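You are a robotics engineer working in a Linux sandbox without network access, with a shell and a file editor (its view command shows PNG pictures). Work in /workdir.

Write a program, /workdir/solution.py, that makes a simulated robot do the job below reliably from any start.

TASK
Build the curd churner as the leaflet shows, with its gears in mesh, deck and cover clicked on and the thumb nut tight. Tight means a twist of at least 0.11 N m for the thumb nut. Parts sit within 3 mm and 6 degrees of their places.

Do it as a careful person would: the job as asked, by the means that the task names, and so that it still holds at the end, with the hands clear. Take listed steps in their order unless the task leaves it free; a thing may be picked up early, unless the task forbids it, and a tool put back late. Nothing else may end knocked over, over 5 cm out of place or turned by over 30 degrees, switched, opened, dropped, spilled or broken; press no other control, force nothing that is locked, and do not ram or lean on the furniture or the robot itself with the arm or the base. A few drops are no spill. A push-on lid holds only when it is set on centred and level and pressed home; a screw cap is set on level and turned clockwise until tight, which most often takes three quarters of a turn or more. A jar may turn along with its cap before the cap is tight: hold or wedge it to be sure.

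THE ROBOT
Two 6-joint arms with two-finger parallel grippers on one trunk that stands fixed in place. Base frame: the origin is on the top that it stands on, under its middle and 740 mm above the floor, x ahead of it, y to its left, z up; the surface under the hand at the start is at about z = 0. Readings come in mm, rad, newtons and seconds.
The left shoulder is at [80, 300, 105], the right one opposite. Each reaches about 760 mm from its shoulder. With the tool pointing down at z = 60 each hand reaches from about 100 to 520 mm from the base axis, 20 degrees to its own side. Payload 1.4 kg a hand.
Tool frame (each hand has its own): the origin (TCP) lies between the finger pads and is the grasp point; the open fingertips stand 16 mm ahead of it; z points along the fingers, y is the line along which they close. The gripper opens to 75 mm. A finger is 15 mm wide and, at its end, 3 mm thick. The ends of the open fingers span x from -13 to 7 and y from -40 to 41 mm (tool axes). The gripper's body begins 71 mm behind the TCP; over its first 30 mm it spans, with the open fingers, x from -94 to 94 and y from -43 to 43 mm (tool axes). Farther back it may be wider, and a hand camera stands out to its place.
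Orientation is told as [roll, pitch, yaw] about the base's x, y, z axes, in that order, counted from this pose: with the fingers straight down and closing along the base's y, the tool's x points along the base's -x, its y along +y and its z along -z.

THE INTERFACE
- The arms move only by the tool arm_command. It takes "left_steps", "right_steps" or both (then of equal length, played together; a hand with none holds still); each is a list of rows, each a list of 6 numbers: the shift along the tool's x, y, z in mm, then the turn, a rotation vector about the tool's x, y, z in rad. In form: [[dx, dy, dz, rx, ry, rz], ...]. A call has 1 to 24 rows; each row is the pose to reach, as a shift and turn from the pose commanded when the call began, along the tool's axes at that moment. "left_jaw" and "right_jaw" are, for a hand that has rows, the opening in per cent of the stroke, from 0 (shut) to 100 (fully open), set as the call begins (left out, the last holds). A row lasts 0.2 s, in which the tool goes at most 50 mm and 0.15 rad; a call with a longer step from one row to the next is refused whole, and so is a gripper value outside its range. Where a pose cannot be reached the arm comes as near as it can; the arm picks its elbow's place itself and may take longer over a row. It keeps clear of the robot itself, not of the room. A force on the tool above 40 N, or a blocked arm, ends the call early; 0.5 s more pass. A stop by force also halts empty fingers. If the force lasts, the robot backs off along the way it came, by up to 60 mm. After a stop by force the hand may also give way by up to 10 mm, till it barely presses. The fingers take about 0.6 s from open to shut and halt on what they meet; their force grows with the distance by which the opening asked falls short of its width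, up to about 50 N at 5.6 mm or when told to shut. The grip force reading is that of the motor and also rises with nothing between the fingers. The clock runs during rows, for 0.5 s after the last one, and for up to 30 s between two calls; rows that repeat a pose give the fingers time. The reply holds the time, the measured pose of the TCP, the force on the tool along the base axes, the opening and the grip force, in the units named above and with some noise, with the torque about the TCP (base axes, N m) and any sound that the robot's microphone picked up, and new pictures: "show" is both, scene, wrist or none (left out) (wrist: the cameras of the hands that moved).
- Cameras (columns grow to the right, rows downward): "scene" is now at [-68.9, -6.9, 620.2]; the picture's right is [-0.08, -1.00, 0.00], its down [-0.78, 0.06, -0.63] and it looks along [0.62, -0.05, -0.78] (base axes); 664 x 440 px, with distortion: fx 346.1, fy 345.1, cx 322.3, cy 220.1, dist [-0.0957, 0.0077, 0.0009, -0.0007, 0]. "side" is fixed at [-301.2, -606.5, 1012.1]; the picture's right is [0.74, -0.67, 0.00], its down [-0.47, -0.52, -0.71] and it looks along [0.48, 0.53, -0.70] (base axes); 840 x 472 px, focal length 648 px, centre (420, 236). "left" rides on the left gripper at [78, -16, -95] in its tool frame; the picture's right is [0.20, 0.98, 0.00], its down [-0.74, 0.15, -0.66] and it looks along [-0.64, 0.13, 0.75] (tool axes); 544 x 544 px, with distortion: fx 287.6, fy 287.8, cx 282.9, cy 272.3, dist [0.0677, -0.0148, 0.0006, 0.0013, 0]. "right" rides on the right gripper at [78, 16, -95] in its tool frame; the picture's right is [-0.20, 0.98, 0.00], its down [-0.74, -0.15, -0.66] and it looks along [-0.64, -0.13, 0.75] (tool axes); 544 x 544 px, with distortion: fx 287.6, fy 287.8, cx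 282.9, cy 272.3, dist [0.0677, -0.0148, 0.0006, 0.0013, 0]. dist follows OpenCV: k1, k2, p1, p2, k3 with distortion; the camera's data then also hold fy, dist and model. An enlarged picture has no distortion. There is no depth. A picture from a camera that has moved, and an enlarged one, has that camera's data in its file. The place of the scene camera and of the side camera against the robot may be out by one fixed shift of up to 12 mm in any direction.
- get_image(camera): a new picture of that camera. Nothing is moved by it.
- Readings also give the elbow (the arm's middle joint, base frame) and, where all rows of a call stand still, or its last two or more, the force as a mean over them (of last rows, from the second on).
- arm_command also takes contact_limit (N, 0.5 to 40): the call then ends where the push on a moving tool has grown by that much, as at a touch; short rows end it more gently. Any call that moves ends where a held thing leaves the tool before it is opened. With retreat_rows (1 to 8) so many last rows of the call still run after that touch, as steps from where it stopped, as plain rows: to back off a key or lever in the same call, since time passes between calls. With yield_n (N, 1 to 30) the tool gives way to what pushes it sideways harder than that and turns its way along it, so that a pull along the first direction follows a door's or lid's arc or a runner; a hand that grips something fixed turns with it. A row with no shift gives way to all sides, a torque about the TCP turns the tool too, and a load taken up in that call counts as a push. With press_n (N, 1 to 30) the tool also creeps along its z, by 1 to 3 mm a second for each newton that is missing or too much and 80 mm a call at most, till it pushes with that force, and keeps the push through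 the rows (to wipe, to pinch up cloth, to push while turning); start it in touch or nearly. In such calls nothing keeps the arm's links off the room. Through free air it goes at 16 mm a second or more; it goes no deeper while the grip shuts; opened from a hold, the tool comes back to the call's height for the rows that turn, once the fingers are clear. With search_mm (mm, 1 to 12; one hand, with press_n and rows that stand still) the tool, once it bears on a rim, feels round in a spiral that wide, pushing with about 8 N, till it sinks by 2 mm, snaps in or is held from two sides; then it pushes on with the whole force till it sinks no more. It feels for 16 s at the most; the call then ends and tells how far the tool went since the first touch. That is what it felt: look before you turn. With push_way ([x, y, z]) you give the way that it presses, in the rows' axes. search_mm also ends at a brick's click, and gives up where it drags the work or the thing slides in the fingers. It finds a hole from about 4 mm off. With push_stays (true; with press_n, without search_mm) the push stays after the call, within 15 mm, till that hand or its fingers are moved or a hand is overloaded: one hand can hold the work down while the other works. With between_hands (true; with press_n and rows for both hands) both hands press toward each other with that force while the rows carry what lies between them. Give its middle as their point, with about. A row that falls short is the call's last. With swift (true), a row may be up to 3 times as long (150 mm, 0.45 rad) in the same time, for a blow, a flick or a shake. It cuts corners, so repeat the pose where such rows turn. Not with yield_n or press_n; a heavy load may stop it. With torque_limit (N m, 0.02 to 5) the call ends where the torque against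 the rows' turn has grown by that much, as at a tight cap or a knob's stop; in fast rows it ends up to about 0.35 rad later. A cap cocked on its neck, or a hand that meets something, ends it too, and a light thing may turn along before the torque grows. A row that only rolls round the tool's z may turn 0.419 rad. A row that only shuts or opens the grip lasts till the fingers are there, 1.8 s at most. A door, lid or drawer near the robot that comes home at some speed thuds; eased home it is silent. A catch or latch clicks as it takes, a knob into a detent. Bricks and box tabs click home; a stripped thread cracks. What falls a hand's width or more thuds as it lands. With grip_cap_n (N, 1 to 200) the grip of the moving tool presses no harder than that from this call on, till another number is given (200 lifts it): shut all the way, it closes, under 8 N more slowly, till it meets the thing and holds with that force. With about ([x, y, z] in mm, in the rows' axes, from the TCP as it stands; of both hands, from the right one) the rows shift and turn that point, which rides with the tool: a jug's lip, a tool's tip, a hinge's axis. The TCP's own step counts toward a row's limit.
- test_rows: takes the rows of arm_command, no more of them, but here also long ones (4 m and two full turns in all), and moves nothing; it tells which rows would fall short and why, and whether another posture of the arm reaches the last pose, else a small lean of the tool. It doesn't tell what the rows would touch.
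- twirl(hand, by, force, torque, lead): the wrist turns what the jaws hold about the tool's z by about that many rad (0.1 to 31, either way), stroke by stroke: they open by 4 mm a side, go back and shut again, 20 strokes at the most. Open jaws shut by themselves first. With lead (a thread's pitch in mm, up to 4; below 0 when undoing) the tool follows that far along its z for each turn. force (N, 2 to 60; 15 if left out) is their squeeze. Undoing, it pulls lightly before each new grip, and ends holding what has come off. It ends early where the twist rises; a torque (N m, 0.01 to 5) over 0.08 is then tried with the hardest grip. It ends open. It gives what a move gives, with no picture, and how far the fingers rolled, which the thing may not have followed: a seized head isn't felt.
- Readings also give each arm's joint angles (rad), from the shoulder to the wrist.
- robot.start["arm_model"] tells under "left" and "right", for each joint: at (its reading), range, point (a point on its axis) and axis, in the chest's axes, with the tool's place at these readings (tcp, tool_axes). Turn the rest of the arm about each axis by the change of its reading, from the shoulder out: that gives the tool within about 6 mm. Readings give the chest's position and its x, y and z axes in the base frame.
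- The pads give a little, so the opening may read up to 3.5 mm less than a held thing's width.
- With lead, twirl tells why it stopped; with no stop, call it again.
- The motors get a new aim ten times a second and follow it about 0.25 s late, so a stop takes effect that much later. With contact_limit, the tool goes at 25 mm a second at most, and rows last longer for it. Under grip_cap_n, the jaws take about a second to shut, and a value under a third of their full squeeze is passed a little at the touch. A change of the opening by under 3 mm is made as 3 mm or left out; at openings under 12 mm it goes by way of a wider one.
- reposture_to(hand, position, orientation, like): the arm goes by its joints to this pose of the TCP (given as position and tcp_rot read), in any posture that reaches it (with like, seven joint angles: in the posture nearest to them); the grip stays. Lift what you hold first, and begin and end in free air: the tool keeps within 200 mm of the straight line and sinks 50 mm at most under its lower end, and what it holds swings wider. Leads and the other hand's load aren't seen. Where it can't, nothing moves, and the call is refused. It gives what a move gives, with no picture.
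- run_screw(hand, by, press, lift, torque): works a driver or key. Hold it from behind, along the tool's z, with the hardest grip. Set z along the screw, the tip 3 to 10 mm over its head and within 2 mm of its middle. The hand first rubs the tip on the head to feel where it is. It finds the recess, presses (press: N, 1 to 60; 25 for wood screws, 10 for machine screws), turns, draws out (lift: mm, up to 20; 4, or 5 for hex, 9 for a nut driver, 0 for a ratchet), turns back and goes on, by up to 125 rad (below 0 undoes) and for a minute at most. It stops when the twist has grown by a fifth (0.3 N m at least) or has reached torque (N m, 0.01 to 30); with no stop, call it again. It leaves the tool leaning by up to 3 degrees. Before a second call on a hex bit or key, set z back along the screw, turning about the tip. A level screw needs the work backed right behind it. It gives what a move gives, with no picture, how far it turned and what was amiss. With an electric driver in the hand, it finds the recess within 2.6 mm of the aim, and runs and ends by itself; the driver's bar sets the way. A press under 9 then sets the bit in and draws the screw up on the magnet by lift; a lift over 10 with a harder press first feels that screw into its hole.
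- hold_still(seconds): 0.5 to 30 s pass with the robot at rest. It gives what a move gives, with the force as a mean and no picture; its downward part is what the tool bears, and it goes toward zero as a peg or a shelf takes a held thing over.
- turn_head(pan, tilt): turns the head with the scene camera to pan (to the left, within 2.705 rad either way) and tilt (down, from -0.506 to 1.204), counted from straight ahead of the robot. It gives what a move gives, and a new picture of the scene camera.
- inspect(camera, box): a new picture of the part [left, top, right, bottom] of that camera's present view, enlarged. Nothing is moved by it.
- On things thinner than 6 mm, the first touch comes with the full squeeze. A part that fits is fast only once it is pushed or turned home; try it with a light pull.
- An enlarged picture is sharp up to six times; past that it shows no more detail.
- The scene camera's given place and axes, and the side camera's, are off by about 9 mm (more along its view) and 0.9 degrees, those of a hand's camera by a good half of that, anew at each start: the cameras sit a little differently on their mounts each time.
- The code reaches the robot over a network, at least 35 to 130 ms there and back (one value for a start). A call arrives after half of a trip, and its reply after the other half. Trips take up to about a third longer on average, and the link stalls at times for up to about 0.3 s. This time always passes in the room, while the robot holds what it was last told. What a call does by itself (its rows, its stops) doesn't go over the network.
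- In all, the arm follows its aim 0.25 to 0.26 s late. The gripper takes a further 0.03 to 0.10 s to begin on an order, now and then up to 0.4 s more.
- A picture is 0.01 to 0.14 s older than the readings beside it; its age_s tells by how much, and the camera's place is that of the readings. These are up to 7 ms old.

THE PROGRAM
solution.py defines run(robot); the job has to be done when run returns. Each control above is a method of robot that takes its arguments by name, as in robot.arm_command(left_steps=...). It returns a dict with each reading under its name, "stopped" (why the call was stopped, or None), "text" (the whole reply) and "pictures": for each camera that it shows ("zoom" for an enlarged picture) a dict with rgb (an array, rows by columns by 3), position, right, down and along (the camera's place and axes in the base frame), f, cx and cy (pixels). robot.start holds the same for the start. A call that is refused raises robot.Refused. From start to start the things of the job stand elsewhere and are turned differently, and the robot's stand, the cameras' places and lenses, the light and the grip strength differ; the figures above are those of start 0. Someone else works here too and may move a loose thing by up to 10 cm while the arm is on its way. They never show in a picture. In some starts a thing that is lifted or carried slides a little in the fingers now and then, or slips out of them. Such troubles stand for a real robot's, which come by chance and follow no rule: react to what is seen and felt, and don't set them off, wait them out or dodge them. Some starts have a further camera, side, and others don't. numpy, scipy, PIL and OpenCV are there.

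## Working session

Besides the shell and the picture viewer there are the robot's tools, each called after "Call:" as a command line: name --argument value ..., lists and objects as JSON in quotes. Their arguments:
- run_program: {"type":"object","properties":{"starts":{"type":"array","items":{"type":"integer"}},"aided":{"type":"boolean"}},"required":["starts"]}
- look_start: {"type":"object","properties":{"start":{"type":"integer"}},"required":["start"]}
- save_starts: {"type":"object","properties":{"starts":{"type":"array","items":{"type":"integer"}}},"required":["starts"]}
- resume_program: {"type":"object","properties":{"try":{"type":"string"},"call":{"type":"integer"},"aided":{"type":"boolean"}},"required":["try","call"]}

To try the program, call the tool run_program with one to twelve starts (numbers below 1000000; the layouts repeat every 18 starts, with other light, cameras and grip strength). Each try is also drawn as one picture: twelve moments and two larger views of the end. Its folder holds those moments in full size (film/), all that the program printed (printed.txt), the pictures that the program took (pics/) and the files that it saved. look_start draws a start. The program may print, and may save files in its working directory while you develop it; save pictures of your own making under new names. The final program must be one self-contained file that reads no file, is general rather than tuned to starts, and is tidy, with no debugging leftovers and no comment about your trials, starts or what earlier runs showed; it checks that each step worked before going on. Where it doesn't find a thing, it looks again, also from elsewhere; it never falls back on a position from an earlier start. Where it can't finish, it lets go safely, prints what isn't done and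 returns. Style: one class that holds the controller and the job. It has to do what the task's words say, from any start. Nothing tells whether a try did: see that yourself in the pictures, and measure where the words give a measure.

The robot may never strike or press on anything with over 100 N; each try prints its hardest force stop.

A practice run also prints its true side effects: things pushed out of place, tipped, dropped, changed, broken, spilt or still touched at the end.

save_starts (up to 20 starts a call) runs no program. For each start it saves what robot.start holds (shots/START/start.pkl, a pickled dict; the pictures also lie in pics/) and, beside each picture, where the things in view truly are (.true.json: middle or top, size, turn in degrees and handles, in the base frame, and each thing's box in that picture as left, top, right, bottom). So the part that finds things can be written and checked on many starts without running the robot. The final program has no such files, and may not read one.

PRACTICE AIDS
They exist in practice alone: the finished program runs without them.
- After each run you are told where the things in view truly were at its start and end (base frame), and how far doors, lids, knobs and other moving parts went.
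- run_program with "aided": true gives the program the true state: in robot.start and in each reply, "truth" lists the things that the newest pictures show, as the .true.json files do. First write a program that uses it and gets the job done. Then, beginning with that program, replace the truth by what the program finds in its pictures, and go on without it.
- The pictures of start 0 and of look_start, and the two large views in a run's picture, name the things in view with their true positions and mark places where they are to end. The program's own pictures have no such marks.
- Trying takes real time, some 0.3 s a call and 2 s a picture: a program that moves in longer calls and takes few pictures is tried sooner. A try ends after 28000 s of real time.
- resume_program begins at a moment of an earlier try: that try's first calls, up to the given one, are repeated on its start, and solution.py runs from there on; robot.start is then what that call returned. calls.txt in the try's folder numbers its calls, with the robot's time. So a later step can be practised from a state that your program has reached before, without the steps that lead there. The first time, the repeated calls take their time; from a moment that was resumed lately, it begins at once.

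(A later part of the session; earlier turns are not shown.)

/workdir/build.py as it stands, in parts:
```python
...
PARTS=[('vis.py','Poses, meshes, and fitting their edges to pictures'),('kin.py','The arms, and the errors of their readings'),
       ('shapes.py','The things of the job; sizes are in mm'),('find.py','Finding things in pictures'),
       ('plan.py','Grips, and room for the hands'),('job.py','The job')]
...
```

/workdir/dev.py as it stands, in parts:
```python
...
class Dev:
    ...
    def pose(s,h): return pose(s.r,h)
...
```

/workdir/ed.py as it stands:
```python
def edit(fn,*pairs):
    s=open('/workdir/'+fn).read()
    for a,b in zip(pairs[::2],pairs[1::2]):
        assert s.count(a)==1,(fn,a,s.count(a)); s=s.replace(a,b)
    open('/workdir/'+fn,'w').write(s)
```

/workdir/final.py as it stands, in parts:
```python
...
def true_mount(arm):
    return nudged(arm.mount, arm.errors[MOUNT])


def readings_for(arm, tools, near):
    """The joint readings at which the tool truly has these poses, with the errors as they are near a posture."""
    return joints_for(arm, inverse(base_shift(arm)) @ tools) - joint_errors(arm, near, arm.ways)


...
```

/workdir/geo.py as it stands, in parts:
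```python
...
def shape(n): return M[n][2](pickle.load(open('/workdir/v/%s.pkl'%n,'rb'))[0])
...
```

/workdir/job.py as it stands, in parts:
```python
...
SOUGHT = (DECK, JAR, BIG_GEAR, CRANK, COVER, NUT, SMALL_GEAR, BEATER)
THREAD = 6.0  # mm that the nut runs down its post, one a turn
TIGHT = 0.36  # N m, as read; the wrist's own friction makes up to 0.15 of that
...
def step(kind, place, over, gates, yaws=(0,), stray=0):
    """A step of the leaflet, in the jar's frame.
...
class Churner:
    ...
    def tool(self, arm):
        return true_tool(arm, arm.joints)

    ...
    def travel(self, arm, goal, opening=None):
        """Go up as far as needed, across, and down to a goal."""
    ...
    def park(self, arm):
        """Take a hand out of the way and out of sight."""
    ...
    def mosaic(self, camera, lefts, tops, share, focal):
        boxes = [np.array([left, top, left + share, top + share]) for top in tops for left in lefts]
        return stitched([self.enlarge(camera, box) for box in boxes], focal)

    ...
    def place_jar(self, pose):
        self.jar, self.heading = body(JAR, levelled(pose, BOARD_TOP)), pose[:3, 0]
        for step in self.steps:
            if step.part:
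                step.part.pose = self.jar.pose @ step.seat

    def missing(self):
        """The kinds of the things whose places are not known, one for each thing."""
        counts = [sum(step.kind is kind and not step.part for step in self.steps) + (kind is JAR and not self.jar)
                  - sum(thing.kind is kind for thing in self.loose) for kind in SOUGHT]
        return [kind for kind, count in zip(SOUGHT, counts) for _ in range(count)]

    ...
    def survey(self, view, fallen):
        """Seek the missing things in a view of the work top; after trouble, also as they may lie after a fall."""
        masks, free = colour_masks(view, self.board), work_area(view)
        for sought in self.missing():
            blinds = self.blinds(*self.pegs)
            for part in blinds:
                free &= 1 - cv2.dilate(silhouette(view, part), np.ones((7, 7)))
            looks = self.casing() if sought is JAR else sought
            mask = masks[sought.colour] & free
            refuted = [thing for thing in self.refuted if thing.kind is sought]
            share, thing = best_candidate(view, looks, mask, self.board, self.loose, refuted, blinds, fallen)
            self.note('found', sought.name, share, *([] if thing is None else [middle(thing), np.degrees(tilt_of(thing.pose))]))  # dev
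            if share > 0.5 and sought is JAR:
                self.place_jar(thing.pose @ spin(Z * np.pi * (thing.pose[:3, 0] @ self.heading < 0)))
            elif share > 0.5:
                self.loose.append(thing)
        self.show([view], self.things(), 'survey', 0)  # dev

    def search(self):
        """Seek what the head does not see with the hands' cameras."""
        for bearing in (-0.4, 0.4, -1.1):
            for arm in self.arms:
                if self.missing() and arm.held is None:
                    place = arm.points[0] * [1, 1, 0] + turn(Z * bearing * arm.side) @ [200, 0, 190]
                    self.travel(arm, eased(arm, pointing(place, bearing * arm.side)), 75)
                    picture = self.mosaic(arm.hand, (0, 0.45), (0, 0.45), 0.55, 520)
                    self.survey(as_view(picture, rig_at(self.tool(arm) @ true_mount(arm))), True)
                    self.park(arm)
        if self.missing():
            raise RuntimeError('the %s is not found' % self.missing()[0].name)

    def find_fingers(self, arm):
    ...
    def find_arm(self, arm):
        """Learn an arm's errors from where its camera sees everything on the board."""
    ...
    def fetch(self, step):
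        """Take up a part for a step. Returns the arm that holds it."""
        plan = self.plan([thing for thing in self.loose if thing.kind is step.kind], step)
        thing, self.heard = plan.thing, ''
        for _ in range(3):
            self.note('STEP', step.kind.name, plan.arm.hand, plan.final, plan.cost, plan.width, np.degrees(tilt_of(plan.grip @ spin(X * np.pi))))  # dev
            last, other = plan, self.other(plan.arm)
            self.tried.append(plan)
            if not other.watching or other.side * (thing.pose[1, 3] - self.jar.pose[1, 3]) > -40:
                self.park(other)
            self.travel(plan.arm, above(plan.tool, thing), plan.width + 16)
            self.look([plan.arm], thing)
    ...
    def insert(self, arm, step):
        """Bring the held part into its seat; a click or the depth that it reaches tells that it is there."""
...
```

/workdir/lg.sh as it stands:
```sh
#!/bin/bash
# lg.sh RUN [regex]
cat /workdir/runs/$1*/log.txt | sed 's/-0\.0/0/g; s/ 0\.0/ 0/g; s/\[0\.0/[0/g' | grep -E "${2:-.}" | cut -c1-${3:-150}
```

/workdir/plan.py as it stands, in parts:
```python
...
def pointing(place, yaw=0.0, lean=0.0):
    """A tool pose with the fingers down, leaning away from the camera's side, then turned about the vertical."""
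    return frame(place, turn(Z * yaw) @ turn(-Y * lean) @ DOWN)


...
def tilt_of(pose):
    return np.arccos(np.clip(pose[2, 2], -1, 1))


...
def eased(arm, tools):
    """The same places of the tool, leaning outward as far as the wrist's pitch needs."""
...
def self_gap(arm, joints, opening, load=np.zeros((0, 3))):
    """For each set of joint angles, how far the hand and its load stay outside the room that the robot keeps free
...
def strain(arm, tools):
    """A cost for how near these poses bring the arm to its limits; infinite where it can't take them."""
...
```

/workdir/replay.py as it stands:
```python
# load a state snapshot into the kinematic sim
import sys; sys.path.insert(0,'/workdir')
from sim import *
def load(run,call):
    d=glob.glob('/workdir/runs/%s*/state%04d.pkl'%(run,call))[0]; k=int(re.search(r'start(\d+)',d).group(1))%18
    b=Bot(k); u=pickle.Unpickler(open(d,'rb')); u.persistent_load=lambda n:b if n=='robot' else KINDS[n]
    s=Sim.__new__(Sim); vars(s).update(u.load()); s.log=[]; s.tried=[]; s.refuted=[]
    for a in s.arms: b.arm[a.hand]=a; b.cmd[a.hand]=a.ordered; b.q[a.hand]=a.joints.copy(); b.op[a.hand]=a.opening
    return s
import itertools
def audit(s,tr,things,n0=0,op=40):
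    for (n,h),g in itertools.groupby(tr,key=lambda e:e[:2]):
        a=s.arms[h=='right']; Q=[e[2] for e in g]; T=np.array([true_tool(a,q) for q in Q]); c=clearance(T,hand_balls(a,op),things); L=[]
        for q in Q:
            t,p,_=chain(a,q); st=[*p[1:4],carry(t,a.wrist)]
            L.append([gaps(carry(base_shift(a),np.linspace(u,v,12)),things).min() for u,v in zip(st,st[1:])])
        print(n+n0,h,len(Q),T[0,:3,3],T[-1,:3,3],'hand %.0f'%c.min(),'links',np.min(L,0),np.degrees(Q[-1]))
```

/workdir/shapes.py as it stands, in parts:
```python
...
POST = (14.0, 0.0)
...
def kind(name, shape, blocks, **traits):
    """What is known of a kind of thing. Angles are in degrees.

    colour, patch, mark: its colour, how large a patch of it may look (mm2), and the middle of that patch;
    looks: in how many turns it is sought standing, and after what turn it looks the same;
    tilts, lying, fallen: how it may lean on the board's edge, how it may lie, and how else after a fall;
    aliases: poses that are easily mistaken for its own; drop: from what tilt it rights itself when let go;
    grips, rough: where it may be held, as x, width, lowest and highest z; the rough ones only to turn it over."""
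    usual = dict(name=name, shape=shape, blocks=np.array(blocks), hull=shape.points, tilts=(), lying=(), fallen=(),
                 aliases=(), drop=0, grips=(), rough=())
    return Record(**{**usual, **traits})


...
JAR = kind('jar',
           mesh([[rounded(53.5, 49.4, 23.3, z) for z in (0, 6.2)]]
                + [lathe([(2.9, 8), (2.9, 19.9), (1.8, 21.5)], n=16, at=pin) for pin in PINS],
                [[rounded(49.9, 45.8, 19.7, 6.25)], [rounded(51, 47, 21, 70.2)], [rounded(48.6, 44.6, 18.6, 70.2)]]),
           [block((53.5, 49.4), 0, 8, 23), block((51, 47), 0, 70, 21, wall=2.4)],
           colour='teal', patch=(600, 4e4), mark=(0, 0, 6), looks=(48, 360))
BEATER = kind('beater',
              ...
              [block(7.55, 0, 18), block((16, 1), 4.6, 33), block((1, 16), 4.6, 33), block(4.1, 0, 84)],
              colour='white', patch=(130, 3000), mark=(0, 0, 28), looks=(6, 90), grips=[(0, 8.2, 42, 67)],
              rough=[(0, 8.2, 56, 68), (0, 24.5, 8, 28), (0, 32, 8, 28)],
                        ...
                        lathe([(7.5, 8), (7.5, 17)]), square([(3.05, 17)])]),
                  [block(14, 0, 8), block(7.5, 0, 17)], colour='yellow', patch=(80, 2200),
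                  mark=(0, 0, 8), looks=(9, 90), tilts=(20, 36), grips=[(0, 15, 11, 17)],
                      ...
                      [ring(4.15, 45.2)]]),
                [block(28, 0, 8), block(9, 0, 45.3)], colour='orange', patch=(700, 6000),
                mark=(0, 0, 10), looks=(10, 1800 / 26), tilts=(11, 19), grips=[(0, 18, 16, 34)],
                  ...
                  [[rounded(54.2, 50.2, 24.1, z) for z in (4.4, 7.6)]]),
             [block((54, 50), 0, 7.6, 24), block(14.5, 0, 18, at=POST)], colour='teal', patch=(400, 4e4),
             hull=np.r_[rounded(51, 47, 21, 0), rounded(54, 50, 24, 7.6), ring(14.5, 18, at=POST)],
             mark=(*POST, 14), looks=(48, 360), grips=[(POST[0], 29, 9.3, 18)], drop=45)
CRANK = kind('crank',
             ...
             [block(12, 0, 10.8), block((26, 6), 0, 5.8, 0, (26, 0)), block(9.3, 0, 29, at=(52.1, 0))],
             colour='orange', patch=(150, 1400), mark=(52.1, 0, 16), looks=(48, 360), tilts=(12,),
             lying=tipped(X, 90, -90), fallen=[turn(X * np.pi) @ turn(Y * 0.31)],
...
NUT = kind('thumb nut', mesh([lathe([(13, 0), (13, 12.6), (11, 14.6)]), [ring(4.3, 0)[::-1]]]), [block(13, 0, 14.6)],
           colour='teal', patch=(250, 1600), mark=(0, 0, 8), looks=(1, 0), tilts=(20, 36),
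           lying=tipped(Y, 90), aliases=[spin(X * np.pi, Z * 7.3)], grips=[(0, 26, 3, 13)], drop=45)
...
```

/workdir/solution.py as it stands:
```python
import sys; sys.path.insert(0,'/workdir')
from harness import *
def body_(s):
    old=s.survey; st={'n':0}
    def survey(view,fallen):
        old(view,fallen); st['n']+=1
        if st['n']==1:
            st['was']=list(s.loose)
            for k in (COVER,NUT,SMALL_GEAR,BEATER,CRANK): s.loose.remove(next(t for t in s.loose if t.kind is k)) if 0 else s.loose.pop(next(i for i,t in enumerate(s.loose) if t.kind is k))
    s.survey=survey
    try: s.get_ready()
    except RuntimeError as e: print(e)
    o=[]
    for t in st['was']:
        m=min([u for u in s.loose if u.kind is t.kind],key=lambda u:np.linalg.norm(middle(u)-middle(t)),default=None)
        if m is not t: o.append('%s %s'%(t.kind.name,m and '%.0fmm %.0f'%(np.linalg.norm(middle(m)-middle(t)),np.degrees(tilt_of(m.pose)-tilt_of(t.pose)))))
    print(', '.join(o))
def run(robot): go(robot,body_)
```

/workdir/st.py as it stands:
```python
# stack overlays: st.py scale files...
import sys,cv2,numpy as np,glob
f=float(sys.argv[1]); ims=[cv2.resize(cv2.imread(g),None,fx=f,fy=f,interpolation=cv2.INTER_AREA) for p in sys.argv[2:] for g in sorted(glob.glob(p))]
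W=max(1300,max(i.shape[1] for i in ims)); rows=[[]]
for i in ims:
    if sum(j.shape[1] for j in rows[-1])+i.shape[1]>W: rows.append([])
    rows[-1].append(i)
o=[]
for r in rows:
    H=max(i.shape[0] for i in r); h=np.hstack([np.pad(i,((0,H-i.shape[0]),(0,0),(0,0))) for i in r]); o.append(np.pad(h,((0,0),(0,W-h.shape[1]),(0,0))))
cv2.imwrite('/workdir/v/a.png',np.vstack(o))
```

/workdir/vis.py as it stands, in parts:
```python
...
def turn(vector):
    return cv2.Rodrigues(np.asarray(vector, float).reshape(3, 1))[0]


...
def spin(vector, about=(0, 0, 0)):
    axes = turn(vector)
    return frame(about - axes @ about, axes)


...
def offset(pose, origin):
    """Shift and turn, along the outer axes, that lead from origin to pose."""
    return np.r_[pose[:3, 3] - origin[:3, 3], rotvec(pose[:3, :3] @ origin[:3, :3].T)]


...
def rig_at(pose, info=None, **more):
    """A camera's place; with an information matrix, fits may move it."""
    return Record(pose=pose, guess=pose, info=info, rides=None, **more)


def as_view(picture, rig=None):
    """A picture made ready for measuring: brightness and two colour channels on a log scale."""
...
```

View /workdir/v/a.png

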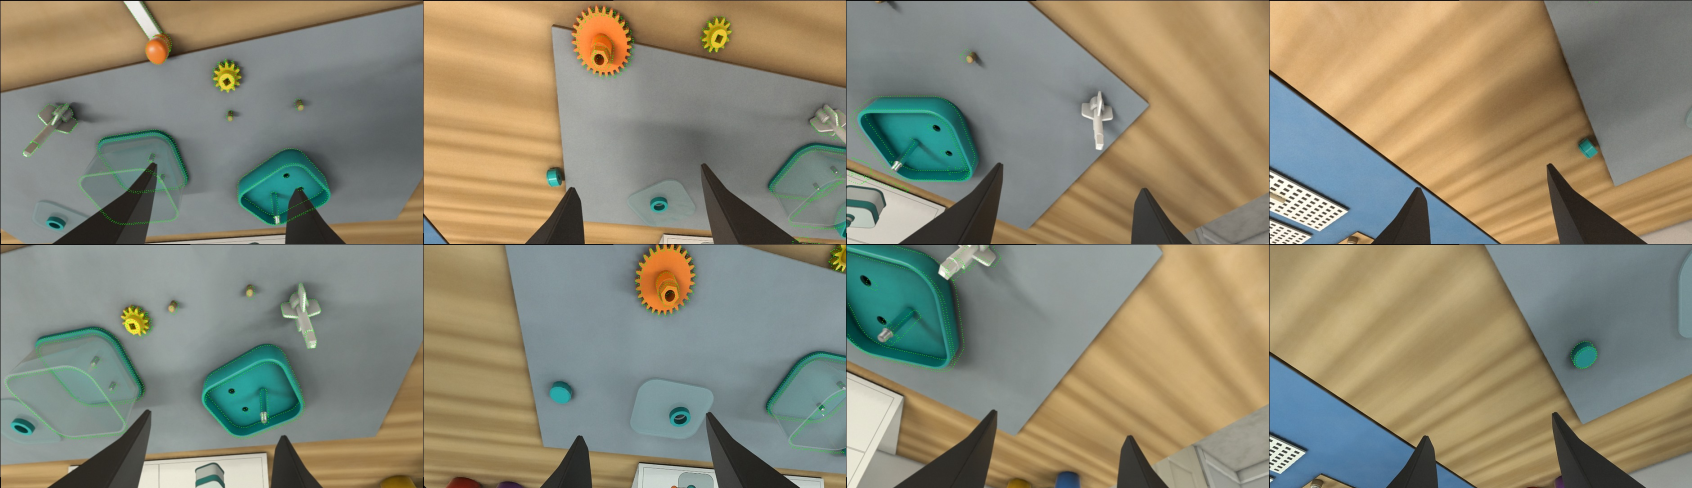

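```bash
cd /workdir && python - <<'E'
from ed import edit
edit('job.py',
"""        for bearing in (-0.4, 0.4, -1.1):
            for arm in self.arms:
                if self.missing() and arm.held is None:
                    place = arm.points[0] * [1, 1, 0] + turn(Z * bearing * arm.side) @ [200, 0, 190]
                    self.travel(arm, eased(arm, pointing(place, bearing * arm.side)), 75)
                    picture = self.mosaic(arm.hand, (0, 0.45), (0, 0.45), 0.55, 520)
                    self.survey(as_view(picture, rig_at(self.tool(arm) @ true_mount(arm))), True)
                    self.park(arm)
        if self.missing():
            raise RuntimeError('the %s is not found' % self.missing()[0].name)
""",
"""        for (x, y, yaw), arm in product(LOOKOUTS, self.arms):
            if self.missing() and arm.held is None:
                self.travel(arm, eased(arm, pointing([x, y * arm.side, 190], yaw * arm.side)), 75)
                self.find_arm(arm)
                picture = self.mosaic(arm.hand, (0, 0.45), (0, 0.45), 0.55, 520)
                self.survey(as_view(picture, rig_at(self.tool(arm) @ true_mount(arm))), True)
                self.park(arm)
        if not self.jar:
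            raise RuntimeError('the jar is not found')
""",
"THREAD = 6.0","LOOKOUTS = ((340, 260, -1.2), (300, 330, 0.2), (270, 200, 1.2), (250, 250, -1.7))  # x, y and yaw of the left hand\nTHREAD = 6.0",
"""            if share > 0.5 and sought is JAR:""","""            if share > sought.sure and sought is JAR:""",
"""            elif share > 0.5:""","""            elif share > sought.sure:""",
"""        plan = self.plan([thing for thing in self.loose if thing.kind is step.kind], step)
""",
"""        things = [thing for thing in self.loose if thing.kind is step.kind]
        if not things:
            raise RuntimeError('the %s is not found' % step.kind.name)
        plan = self.plan(things, step)
""")
edit('shapes.py',
"""    looks: in how many""","""    sure: what share of its edges a picture has to bear out for it to count as found;
    looks: in how many""",
"""hull=shape.points, tilts=(), lying=(), fallen=(),
                 aliases=(), drop=0, grips=(), rough=())""","""hull=shape.points, sure=0.55, tilts=(), lying=(),
                 fallen=(), aliases=(), drop=0, grips=(), rough=())""",
"patch=(130, 3000)","patch=(130, 4500)","patch=(80, 2200)","patch=(80, 3200)","patch=(700, 6000)","patch=(700, 9000)",
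"patch=(150, 1400)","patch=(150, 2200)","patch=(250, 1600), mark=(0, 0, 8),","patch=(250, 2600), mark=(0, 0, 8), sure=0.5,",
"mark=(*POST, 14), looks","mark=(*POST, 14), sure=0.43, looks",
"patch=(600, 4e4), mark=(0, 0, 6),","patch=(600, 4e4), mark=(0, 0, 6), sure=0.5,")
E
cat runs/04[16]_start*/log.txt runs/036*/log.txt | grep "found jar" | awk '{print $5}' | sort -n | head -20 | tr '\n' ' '; python - <<'E'
from replay import *
s=load('046_start91',41)
s.loose=[t for t in s.loose if t.kind is not NUT]
for a in s.arms:
    for x,y,yaw in LOOKOUTS:
        t=eased(a,pointing([x,y*a.side,190],yaw*a.side)); q=readings_for(a,t,a.joints)
        s.travel(a,t,75); print(a.hand,strain(a,t),np.degrees(tilt_of(t@spin(X*np.pi))),np.degrees(q),self_gap(a,q[None],75),offset(s.tool(a),t)[:3]); s.park(a)
print(s.log)
E
```

```text
0.00 0.00 0.00 0.00 0.00 0.00 0.00 0.00 0.17 0.18 0.20 0.37 0.43 0.43 0.54 0.54 0.62 0.62 0.64 0.65 left inf 9.381898533491462 [ 14.3  -0.8  90.7  83.   89.3 -51. ] [123.6] [1.4 1.1 1.1]
left inf 10.505111477392028 [-10.2  -5.8  94.7  83.   87.8   4.9] [73.8] [0.7 1.5 0.2]
left inf 11.332567848442084 [ 10.8 -18.  106.2  83.1  85.5  83.4] [111.5] [1.4 1.1 0.3]
left inf 14.767269139568066 [ 28.5 -26.7 111.5  83.1  91.8 -65.8] [84.6] [0.6 0.4 0.2]
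right inf 9.53041508583509 [ 16.5  -0.4  89.9  83.   92.  -49.1] [120.4] [ 1.1 -0.8  1.2]
right inf 10.618037887912836 [-7.8 -6.  94.2 83.  90.5  7. ] [77.2] [ 0.6 -1.   0.2]
right inf 11.190877339667653 [ 13.5 -17.5 105.4  83.1  88.3  85.8] [114.4] [ 1.2 -1.   0.3]
right inf 14.508953470915937 [ 31.1 -25.6 110.5  83.1  94.7 -63.5] [87.9] [ 0.4 -0.4  0.2]
[]
```

Call:
run_program --starts '[27,35]'

```text
start 27: the program ran to its end; ended at 171 s after 61 calls; force stops 0; side effects: none; picture: runs/048_start27/film.png
truly, at the start (base frame, mm): churner beater middle [256.0, 30.0, 51.0], turned -143.0 degrees; small gear middle [250.0, 223.0, 18.0], turned 24.0 degrees; churner beater middle [257.0, 421.0, 51.0], turned 118.0 degrees; small gear middle [205.0, -135.0, 9.0], turned -95.0 degrees; big gear middle [229.0, -243.0, 32.0], turned -56.0 degrees; churner crank middle [189.0, 155.0, 15.0], turned 20.0 degrees; gear deck middle [413.0, 277.0, 43.0], turned -54.0 degrees; gear cover middle [454.0, -126.0, 18.0], turned -140.0 degrees; thumb nut middle [413.0, -305.0, 13.0], turned 25.0 degrees; churner jar middle [345.0, 90.0, 44.0], turned -90.0 degrees; churner work board middle [375.0, 90.0, 12.0], turned -90.0 degrees; purple stock tumbler middle [680.0, -375.0, 45.0], turned 90.0 degrees; churner leaflet middle [652.0, 115.0, 133.0], turned -90.0 degrees; red stock tumbler middle [675.0, -460.0, 45.0], turned 90.0 degrees; blue stock tumbler middle [585.0, 625.0, 45.0], turned 90.0 degrees; yellow stock tumbler middle [685.0, 555.0, 45.0], turned 90.0 degrees
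truly, at the end (base frame, mm): churner beater middle [256.0, 30.0, 51.0], turned -143.0 degrees; small gear middle [250.0, 223.0, 18.0], turned 24.0 degrees; churner beater middle [257.0, 421.0, 51.0], turned 118.0 degrees; small gear middle [205.0, -135.0, 9.0], turned -95.0 degrees; big gear middle [229.0, -243.0, 32.0], turned -56.0 degrees; churner crank middle [189.0, 155.0, 15.0], turned 20.0 degrees; gear deck middle [413.0, 277.0, 43.0], turned -54.0 degrees; gear cover middle [454.0, -126.0, 18.0], turned -140.0 degrees; thumb nut middle [413.0, -305.0, 13.0], turned 25.0 degrees
crank 0mm 0, cover 1mm 0, thumb nut 1mm 2, small gear 0mm -0, beater 3mm -0
calls 61 real 156

start 35: the program ran to its end; ended at 271 s after 106 calls; force stops 0; side effects: none; picture: runs/048_start35/film.png
truly, at the start (base frame, mm): churner beater middle [258.0, 289.0, 51.0], turned -93.0 degrees; small gear middle [161.0, -37.0, 9.0], turned 167.0 degrees; churner beater middle [154.0, 55.0, 42.0], turned 55.0 degrees; small gear middle [247.0, 126.0, 18.0], turned -4.0 degrees; big gear middle [212.0, -200.0, 32.0], turned -178.0 degrees; churner crank middle [154.0, 275.0, 15.0], turned -79.0 degrees; gear deck middle [355.0, 237.0, 43.0], turned 113.0 degrees; gear cover middle [364.0, -150.0, 18.0], turned 88.0 degrees; thumb nut middle [353.0, -302.0, 17.0], turned 92.0 degrees; purple stock tumbler middle [630.0, -425.0, 45.0], turned 90.0 degrees; churner work board middle [325.0, 40.0, 12.0], turned -90.0 degrees; churner jar middle [295.0, 40.0, 44.0], turned -90.0 degrees; blue stock tumbler middle [535.0, 575.0, 45.0], turned 90.0 degrees; churner leaflet middle [598.0, 40.0, 133.0], turned -90.0 degrees; red stock tumbler middle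 [625.0, -510.0, 45.0], turned 90.0 degrees; yellow stock tumbler middle [635.0, 505.0, 45.0], turned 90.0 degrees
truly, at the end (base frame, mm): churner beater middle [258.0, 289.0, 51.0], turned -93.0 degrees; small gear middle [161.0, -37.0, 9.0], turned 167.0 degrees; churner beater middle [154.0, 55.0, 42.0], turned 55.0 degrees; small gear middle [247.0, 126.0, 18.0], turned -4.0 degrees; big gear middle [212.0, -200.0, 32.0], turned -178.0 degrees; churner crank middle [154.0, 275.0, 15.0], turned -79.0 degrees; gear deck middle [355.0, 237.0, 43.0], turned 113.0 degrees; gear cover middle [364.0, -150.0, 18.0], turned 88.0 degrees; thumb nut middle [353.0, -302.0, 17.0], turned 92.0 degrees
crank 1mm 0, cover 0mm 0, thumb nut 0mm 0, small gear 16mm 93, beater 165mm 91
calls 106 real 246
```

```bash
cd /workdir && ./lg.sh 048_start35 'found (small|beater)|world' 90 | tail -n 22 | awk '{$2=""; printf "%s|", $0}'; ls runs/048_start35/pics | grep -c png; ls runs/048_start35/pics | tail -8
```

```text
#23  o004 world world 81/2093 [-15.8 -10.8 -3.5 -1.9 -3.3 0.8]|#25  o005 world world 70/1091 [-1.7 0.6 -0.1 -0.1 0.1 -0.5]|#27  o006 world world 79/1665 [0.2 0.2 0.3 0.1 -0.3 0.2]|#35  o007 world world 86/1467 [-6.2 0.1 -0.3 -0.8 -0.4 0.3]|#37  o008 world world 85/1739 [-0.1 -0.3 -0.1 -0.1 -0.3 -0.2]|#39  o009 world world 78/908 [-1.7 0.6 0.2 0.2 0.3 0.4]|#46  o010 world world 67/957 [0.7 2.2 -0.2 -0.2 0 0]|#50  found small gear 00|#50  found beater 00|#55  o012 world world 72/668 [-0.9 -0.7 0 0.4 -0.4 -0.1]|#59  found small gear 00|#59  found beater 0.59 [293.5 -21.4 21.1] 91.02|#64  o014 world world 81/688 [0 2.3 0.2 -0.1 0 -0.1]|#68  found small gear 00|#73  o016 world world 91/243 [0.6 -0.5 0.3 0.1 -0.1 -0.1]|#77  found small gear 00|#82  o018 world world 83/1290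 [0.2 0.2 -0.2 0.1 0 0]|#86  found small gear 00|#91  o020 world world 88/1149 [0.1 -0.8 0.7 0.1 -0.1 -0.1]|#95  found small gear 00|#100  o022 world world 64/1393 [-0.1 -0.5 -0.6 -0.1 0.1 -0.1]|#104  found small gear 0.56 [161.2 -23.3 14.0] 92.77|56
127_zoom.json
127_zoom.png
128_zoom.json
128_zoom.png
129_zoom.json
129_zoom.png
130_zoom.json
130_zoom.png
```

```bash
cd /workdir && grep -h "found cover" runs/048_start*/log.txt | cut -c1-50; python st.py 0.6 runs/048_start35/o013* runs/048_start35/o023* && python - <<'E'
import cv2
a=cv2.imread('/workdir/v/a.png'); print(a.shape); cv2.imwrite('/workdir/v/a.png',a[:,:1200])
E
```

```text
#19 t24 found cover 0.66 [456.4 -135.6 18.0] 0.01
#50 t126 found cover 0.00
#59 t153 found cover 0.69 [457.1 -136.3 18.0] 0.03
#19 t23 found cover 0.60 [358.2 -150.5 18.0] 0.00
#50 t128 found cover 0.00
#59 t152 found cover 0.00
#68 t173 found cover 0.00
#77 t192 found cover 0.59 [358.0 -150.8 18.1] 0.06
(326, 1300, 3)
```

View /workdir/v/a.png

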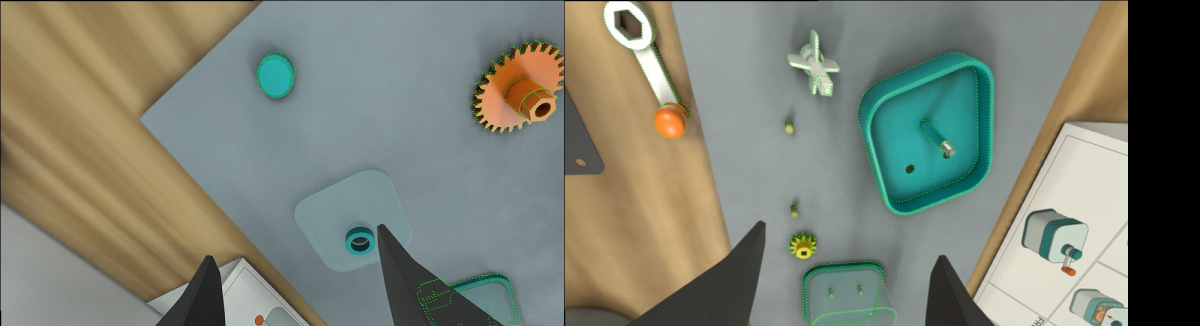

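```bash
cd /workdir && python - <<'E'
from ed import edit
edit('job.py',
"""            if share > sought.sure and sought is JAR:
                self.place_jar(thing.pose @ spin(Z * np.pi * (thing.pose[:3, 0] @ self.heading < 0)))
            elif share > sought.sure:
                self.loose.append(thing)
""",
"""            if share < sought.sure + (0 if view.rig is self.head else 0.08):
                continue
            if sought is JAR:
                self.place_jar(thing.pose @ spin(Z * np.pi * (thing.pose[:3, 0] @ self.heading < 0)))
            else:
                self.loose.append(thing)
""",
"(250, 250, -1.7))","(215, 130, -1.5))")
edit('shapes.py',"patch=(400, 4e4)","patch=(250, 4e4)")
E
python - <<'E'
import sys; sys.path.insert(0,'/workdir')
from replay import *
s=load('046_start91',41)
s.loose=[t for t in s.loose if t.kind is not NUT]
for a in s.arms:
    for x,y,yaw in LOOKOUTS[3:]:
        t=eased(a,pointing([x,y*a.side,190],yaw*a.side)); q=readings_for(a,t,a.joints)
        s.travel(a,t,75); print(a.hand,np.degrees(tilt_of(t@spin(X*np.pi))),np.degrees(q),self_gap(a,q[None],75),offset(s.tool(a),t)[:3]); s.park(a)
print(s.log)
E
sed -i 's/^def body_(s):/def body_(s):\n    pass/' solution.py; python t3.py 0 9 13 17
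```

```text
left 10.882235193494223 [ 53.7 -10.9  99.1  83.1  89.4 -28.8] [73.2] [ 1.7 -0.3  0.5]
right 10.815056136714645 [ 55.4  -9.7  98.   83.1  92.1 -27.4] [73.3] [1.4 0.3 0.5]
[]
0 2+12s dec 73 jar 77 big 79 cra 82 cov 62 thu 72 sma 82 sma 72 bea 74 bea 75 []
9 2+11s dec 79 jar 79 big 82 cra 89 cov 69 thu 76 sma 87 sma 79 bea 76 bea 78 []
13 2+14s dec 78 jar 76 big 80 cra 86 cov 57 thu 81 sma 80 sma 78 bea 77 bea 78 []
17 2+13s dec 85 jar 74 big 82 cra 84 cov 62 thu 81 sma 86 sma 79 bea 76 bea 78 []
```

Call:
run_program --starts '[35,25]'

```text
start 35: the program ran to its end; ended at 307 s after 119 calls; force stops 0; side effects: none; picture: runs/049_start35/film.png
truly, at the start (base frame, mm): churner beater middle [258.0, 289.0, 51.0], turned -93.0 degrees; small gear middle [161.0, -37.0, 9.0], turned 167.0 degrees; churner beater middle [154.0, 55.0, 42.0], turned 55.0 degrees; small gear middle [247.0, 126.0, 18.0], turned -4.0 degrees; big gear middle [212.0, -200.0, 32.0], turned -178.0 degrees; churner crank middle [154.0, 275.0, 15.0], turned -79.0 degrees; gear deck middle [355.0, 237.0, 43.0], turned 113.0 degrees; gear cover middle [364.0, -150.0, 18.0], turned 88.0 degrees; thumb nut middle [353.0, -302.0, 17.0], turned 92.0 degrees; purple stock tumbler middle [630.0, -425.0, 45.0], turned 90.0 degrees; churner work board middle [325.0, 40.0, 12.0], turned -90.0 degrees; churner jar middle [295.0, 40.0, 44.0], turned -90.0 degrees; blue stock tumbler middle [535.0, 575.0, 45.0], turned 90.0 degrees; churner leaflet middle [598.0, 40.0, 133.0], turned -90.0 degrees; red stock tumbler middle [625.0, -510.0, 45.0], turned 90.0 degrees; yellow stock tumbler middle [635.0, 505.0, 45.0], turned 90.0 degrees
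truly, at the end (base frame, mm): churner beater middle [258.0, 289.0, 51.0], turned -93.0 degrees; small gear middle [161.0, -37.0, 9.0], turned 167.0 degrees; churner beater middle [154.0, 55.0, 42.0], turned 55.0 degrees; small gear middle [247.0, 126.0, 18.0], turned -4.0 degrees; big gear middle [212.0, -200.0, 32.0], turned -178.0 degrees; churner crank middle [154.0, 275.0, 15.0], turned -79.0 degrees; gear deck middle [355.0, 237.0, 43.0], turned 113.0 degrees; gear cover middle [364.0, -150.0, 18.0], turned 88.0 degrees; thumb nut middle [353.0, -302.0, 17.0], turned 92.0 degrees
crank None, cover 0mm 0, thumb nut 1mm 0, small gear 0mm 0, beater 1mm 0
calls 119 real 303

start 25: the program ran to its end; ended at 209 s after 79 calls; force stops 0; side effects: none; picture: runs/049_start25/film.png
truly, at the start (base frame, mm): churner beater middle [154.0, 70.0, 12.0], turned -93.0 degrees; small gear middle [195.0, -157.0, 9.0], turned 101.0 degrees; churner beater middle [303.0, 313.0, 51.0], turned -120.0 degrees; small gear middle [242.0, -328.0, 18.0], turned 106.0 degrees; big gear middle [185.0, -73.0, 23.0], turned -42.0 degrees; churner crank middle [192.0, 222.0, 15.0], turned 54.0 degrees; gear deck middle [425.0, 160.0, 43.0], turned -90.0 degrees; gear cover middle [408.0, -174.0, 18.0], turned 29.0 degrees; thumb nut middle [459.0, -304.0, 17.0], turned -56.0 degrees; churner jar middle [345.0, -10.0, 44.0], turned -90.0 degrees; blue stock tumbler middle [585.0, 525.0, 45.0], turned 90.0 degrees; churner work board middle [375.0, -10.0, 12.0], turned -90.0 degrees; yellow stock tumbler middle [685.0, 455.0, 45.0], turned 90.0 degrees; purple stock tumbler middle [680.0, -475.0, 45.0], turned 90.0 degrees; green stock tumbler middle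 [670.0, 540.0, 45.0], turned 90.0 degrees; churner leaflet middle [646.0, 4.0, 133.0], turned -92.0 degrees
truly, at the end (base frame, mm): churner beater middle [154.0, 70.0, 12.0], turned -93.0 degrees; small gear middle [195.0, -157.0, 9.0], turned 101.0 degrees; churner beater middle [303.0, 313.0, 51.0], turned -120.0 degrees; small gear middle [242.0, -328.0, 18.0], turned 106.0 degrees; big gear middle [185.0, -73.0, 23.0], turned -42.0 degrees; churner crank middle [192.0, 222.0, 15.0], turned 54.0 degrees; gear deck middle [425.0, 160.0, 43.0], turned -90.0 degrees; gear cover middle [408.0, -174.0, 18.0], turned 29.0 degrees; thumb nut middle [459.0, -304.0, 17.0], turned -56.0 degrees
crank 1mm 0, cover 0mm 0, thumb nut 1mm 0, small gear 0mm -0, beater 1mm 0
calls 79 real 206
```

```bash
cd /workdir && python - <<'E'
from ed import edit
edit('job.py',"""LOOKOUTS = ((340, 260, -1.2), (300, 330, 0.2), (270, 200, 1.2), (215, 130, -1.5))  # x, y and yaw of the left hand
""","""LOOKOUTS = ((340, 260, -1.2), (300, 330, 0.2), (270, 200, 1.2), (215, 130, -1.5), (250, 250, -1.7))  # x, y, yaw
""")
E
for f in $(grep -lE "held thing left|slipped" runs/0*/log.txt); do echo $f; grep -E "STEP|held thing left|slipped|gripped| grip " $f | grep -B3 -m1 -E "held thing left|slipped" | cut -c1-75; done 2>/dev/null | head -90; echo; cat runs/0[34]*/log.txt | grep TROUBLE | sed 's/.*TROUBLE //' | cut -c1-60 | sed -E 's/the (beater|small gear|big gear|deck|cover|crank|thumb nut|jar)/X/; s/row [0-9]+/row/' | sort | uniq -c | sort -rn
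```

```text
runs/028_start0/log.txt
#712 t1079 STOPPED stopped in row 14 (right hand): the held thing left the 
runs/031_start36/log.txt
#120 t215 STEP deck left True 3.40 7.90 20.00
#131 t235 gripped 6.80 7.90
#133 t236 o030 grip deck 72/1072 [0.1 0.2 -0.1 0.1 -0.0 0.1]
#134 t239 STOPPED stopped in row 5 (left hand): the held thing left the too
runs/046_start102/log.txt
#310 t539 o060 grip big gear 87/1329 [-0.1 -0.0 0.0 0.1 -0.1 -0.0]
#326 t552 STEP cover right True 5.25 29 20.00
#339 t575 gripped 28.60 29
#340 t577 STOPPED stopped in row 4 (right hand): the held thing left the to

     15 X is not where it was
     14 X does not go in
     12 the fingers have missed X
      4 there is no clear way for the right hand
      3 X cannot be put in place as it is held
      2 the left hand does not get through
      1 there is no way to take X
      1 stopped in row (right hand): the held thing left the tool;
      1 stopped in row (left hand): the held thing left the tool; 
      1 X is not found
```

```bash
cd /workdir && python build.py && cp final.py solution.py && python -c "import solution" && grep -nE "dev|open\(|pickle|self\.(note|show|snap|record|quota|trace)" solution.py
```

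```text
unused [] lines 1992
```

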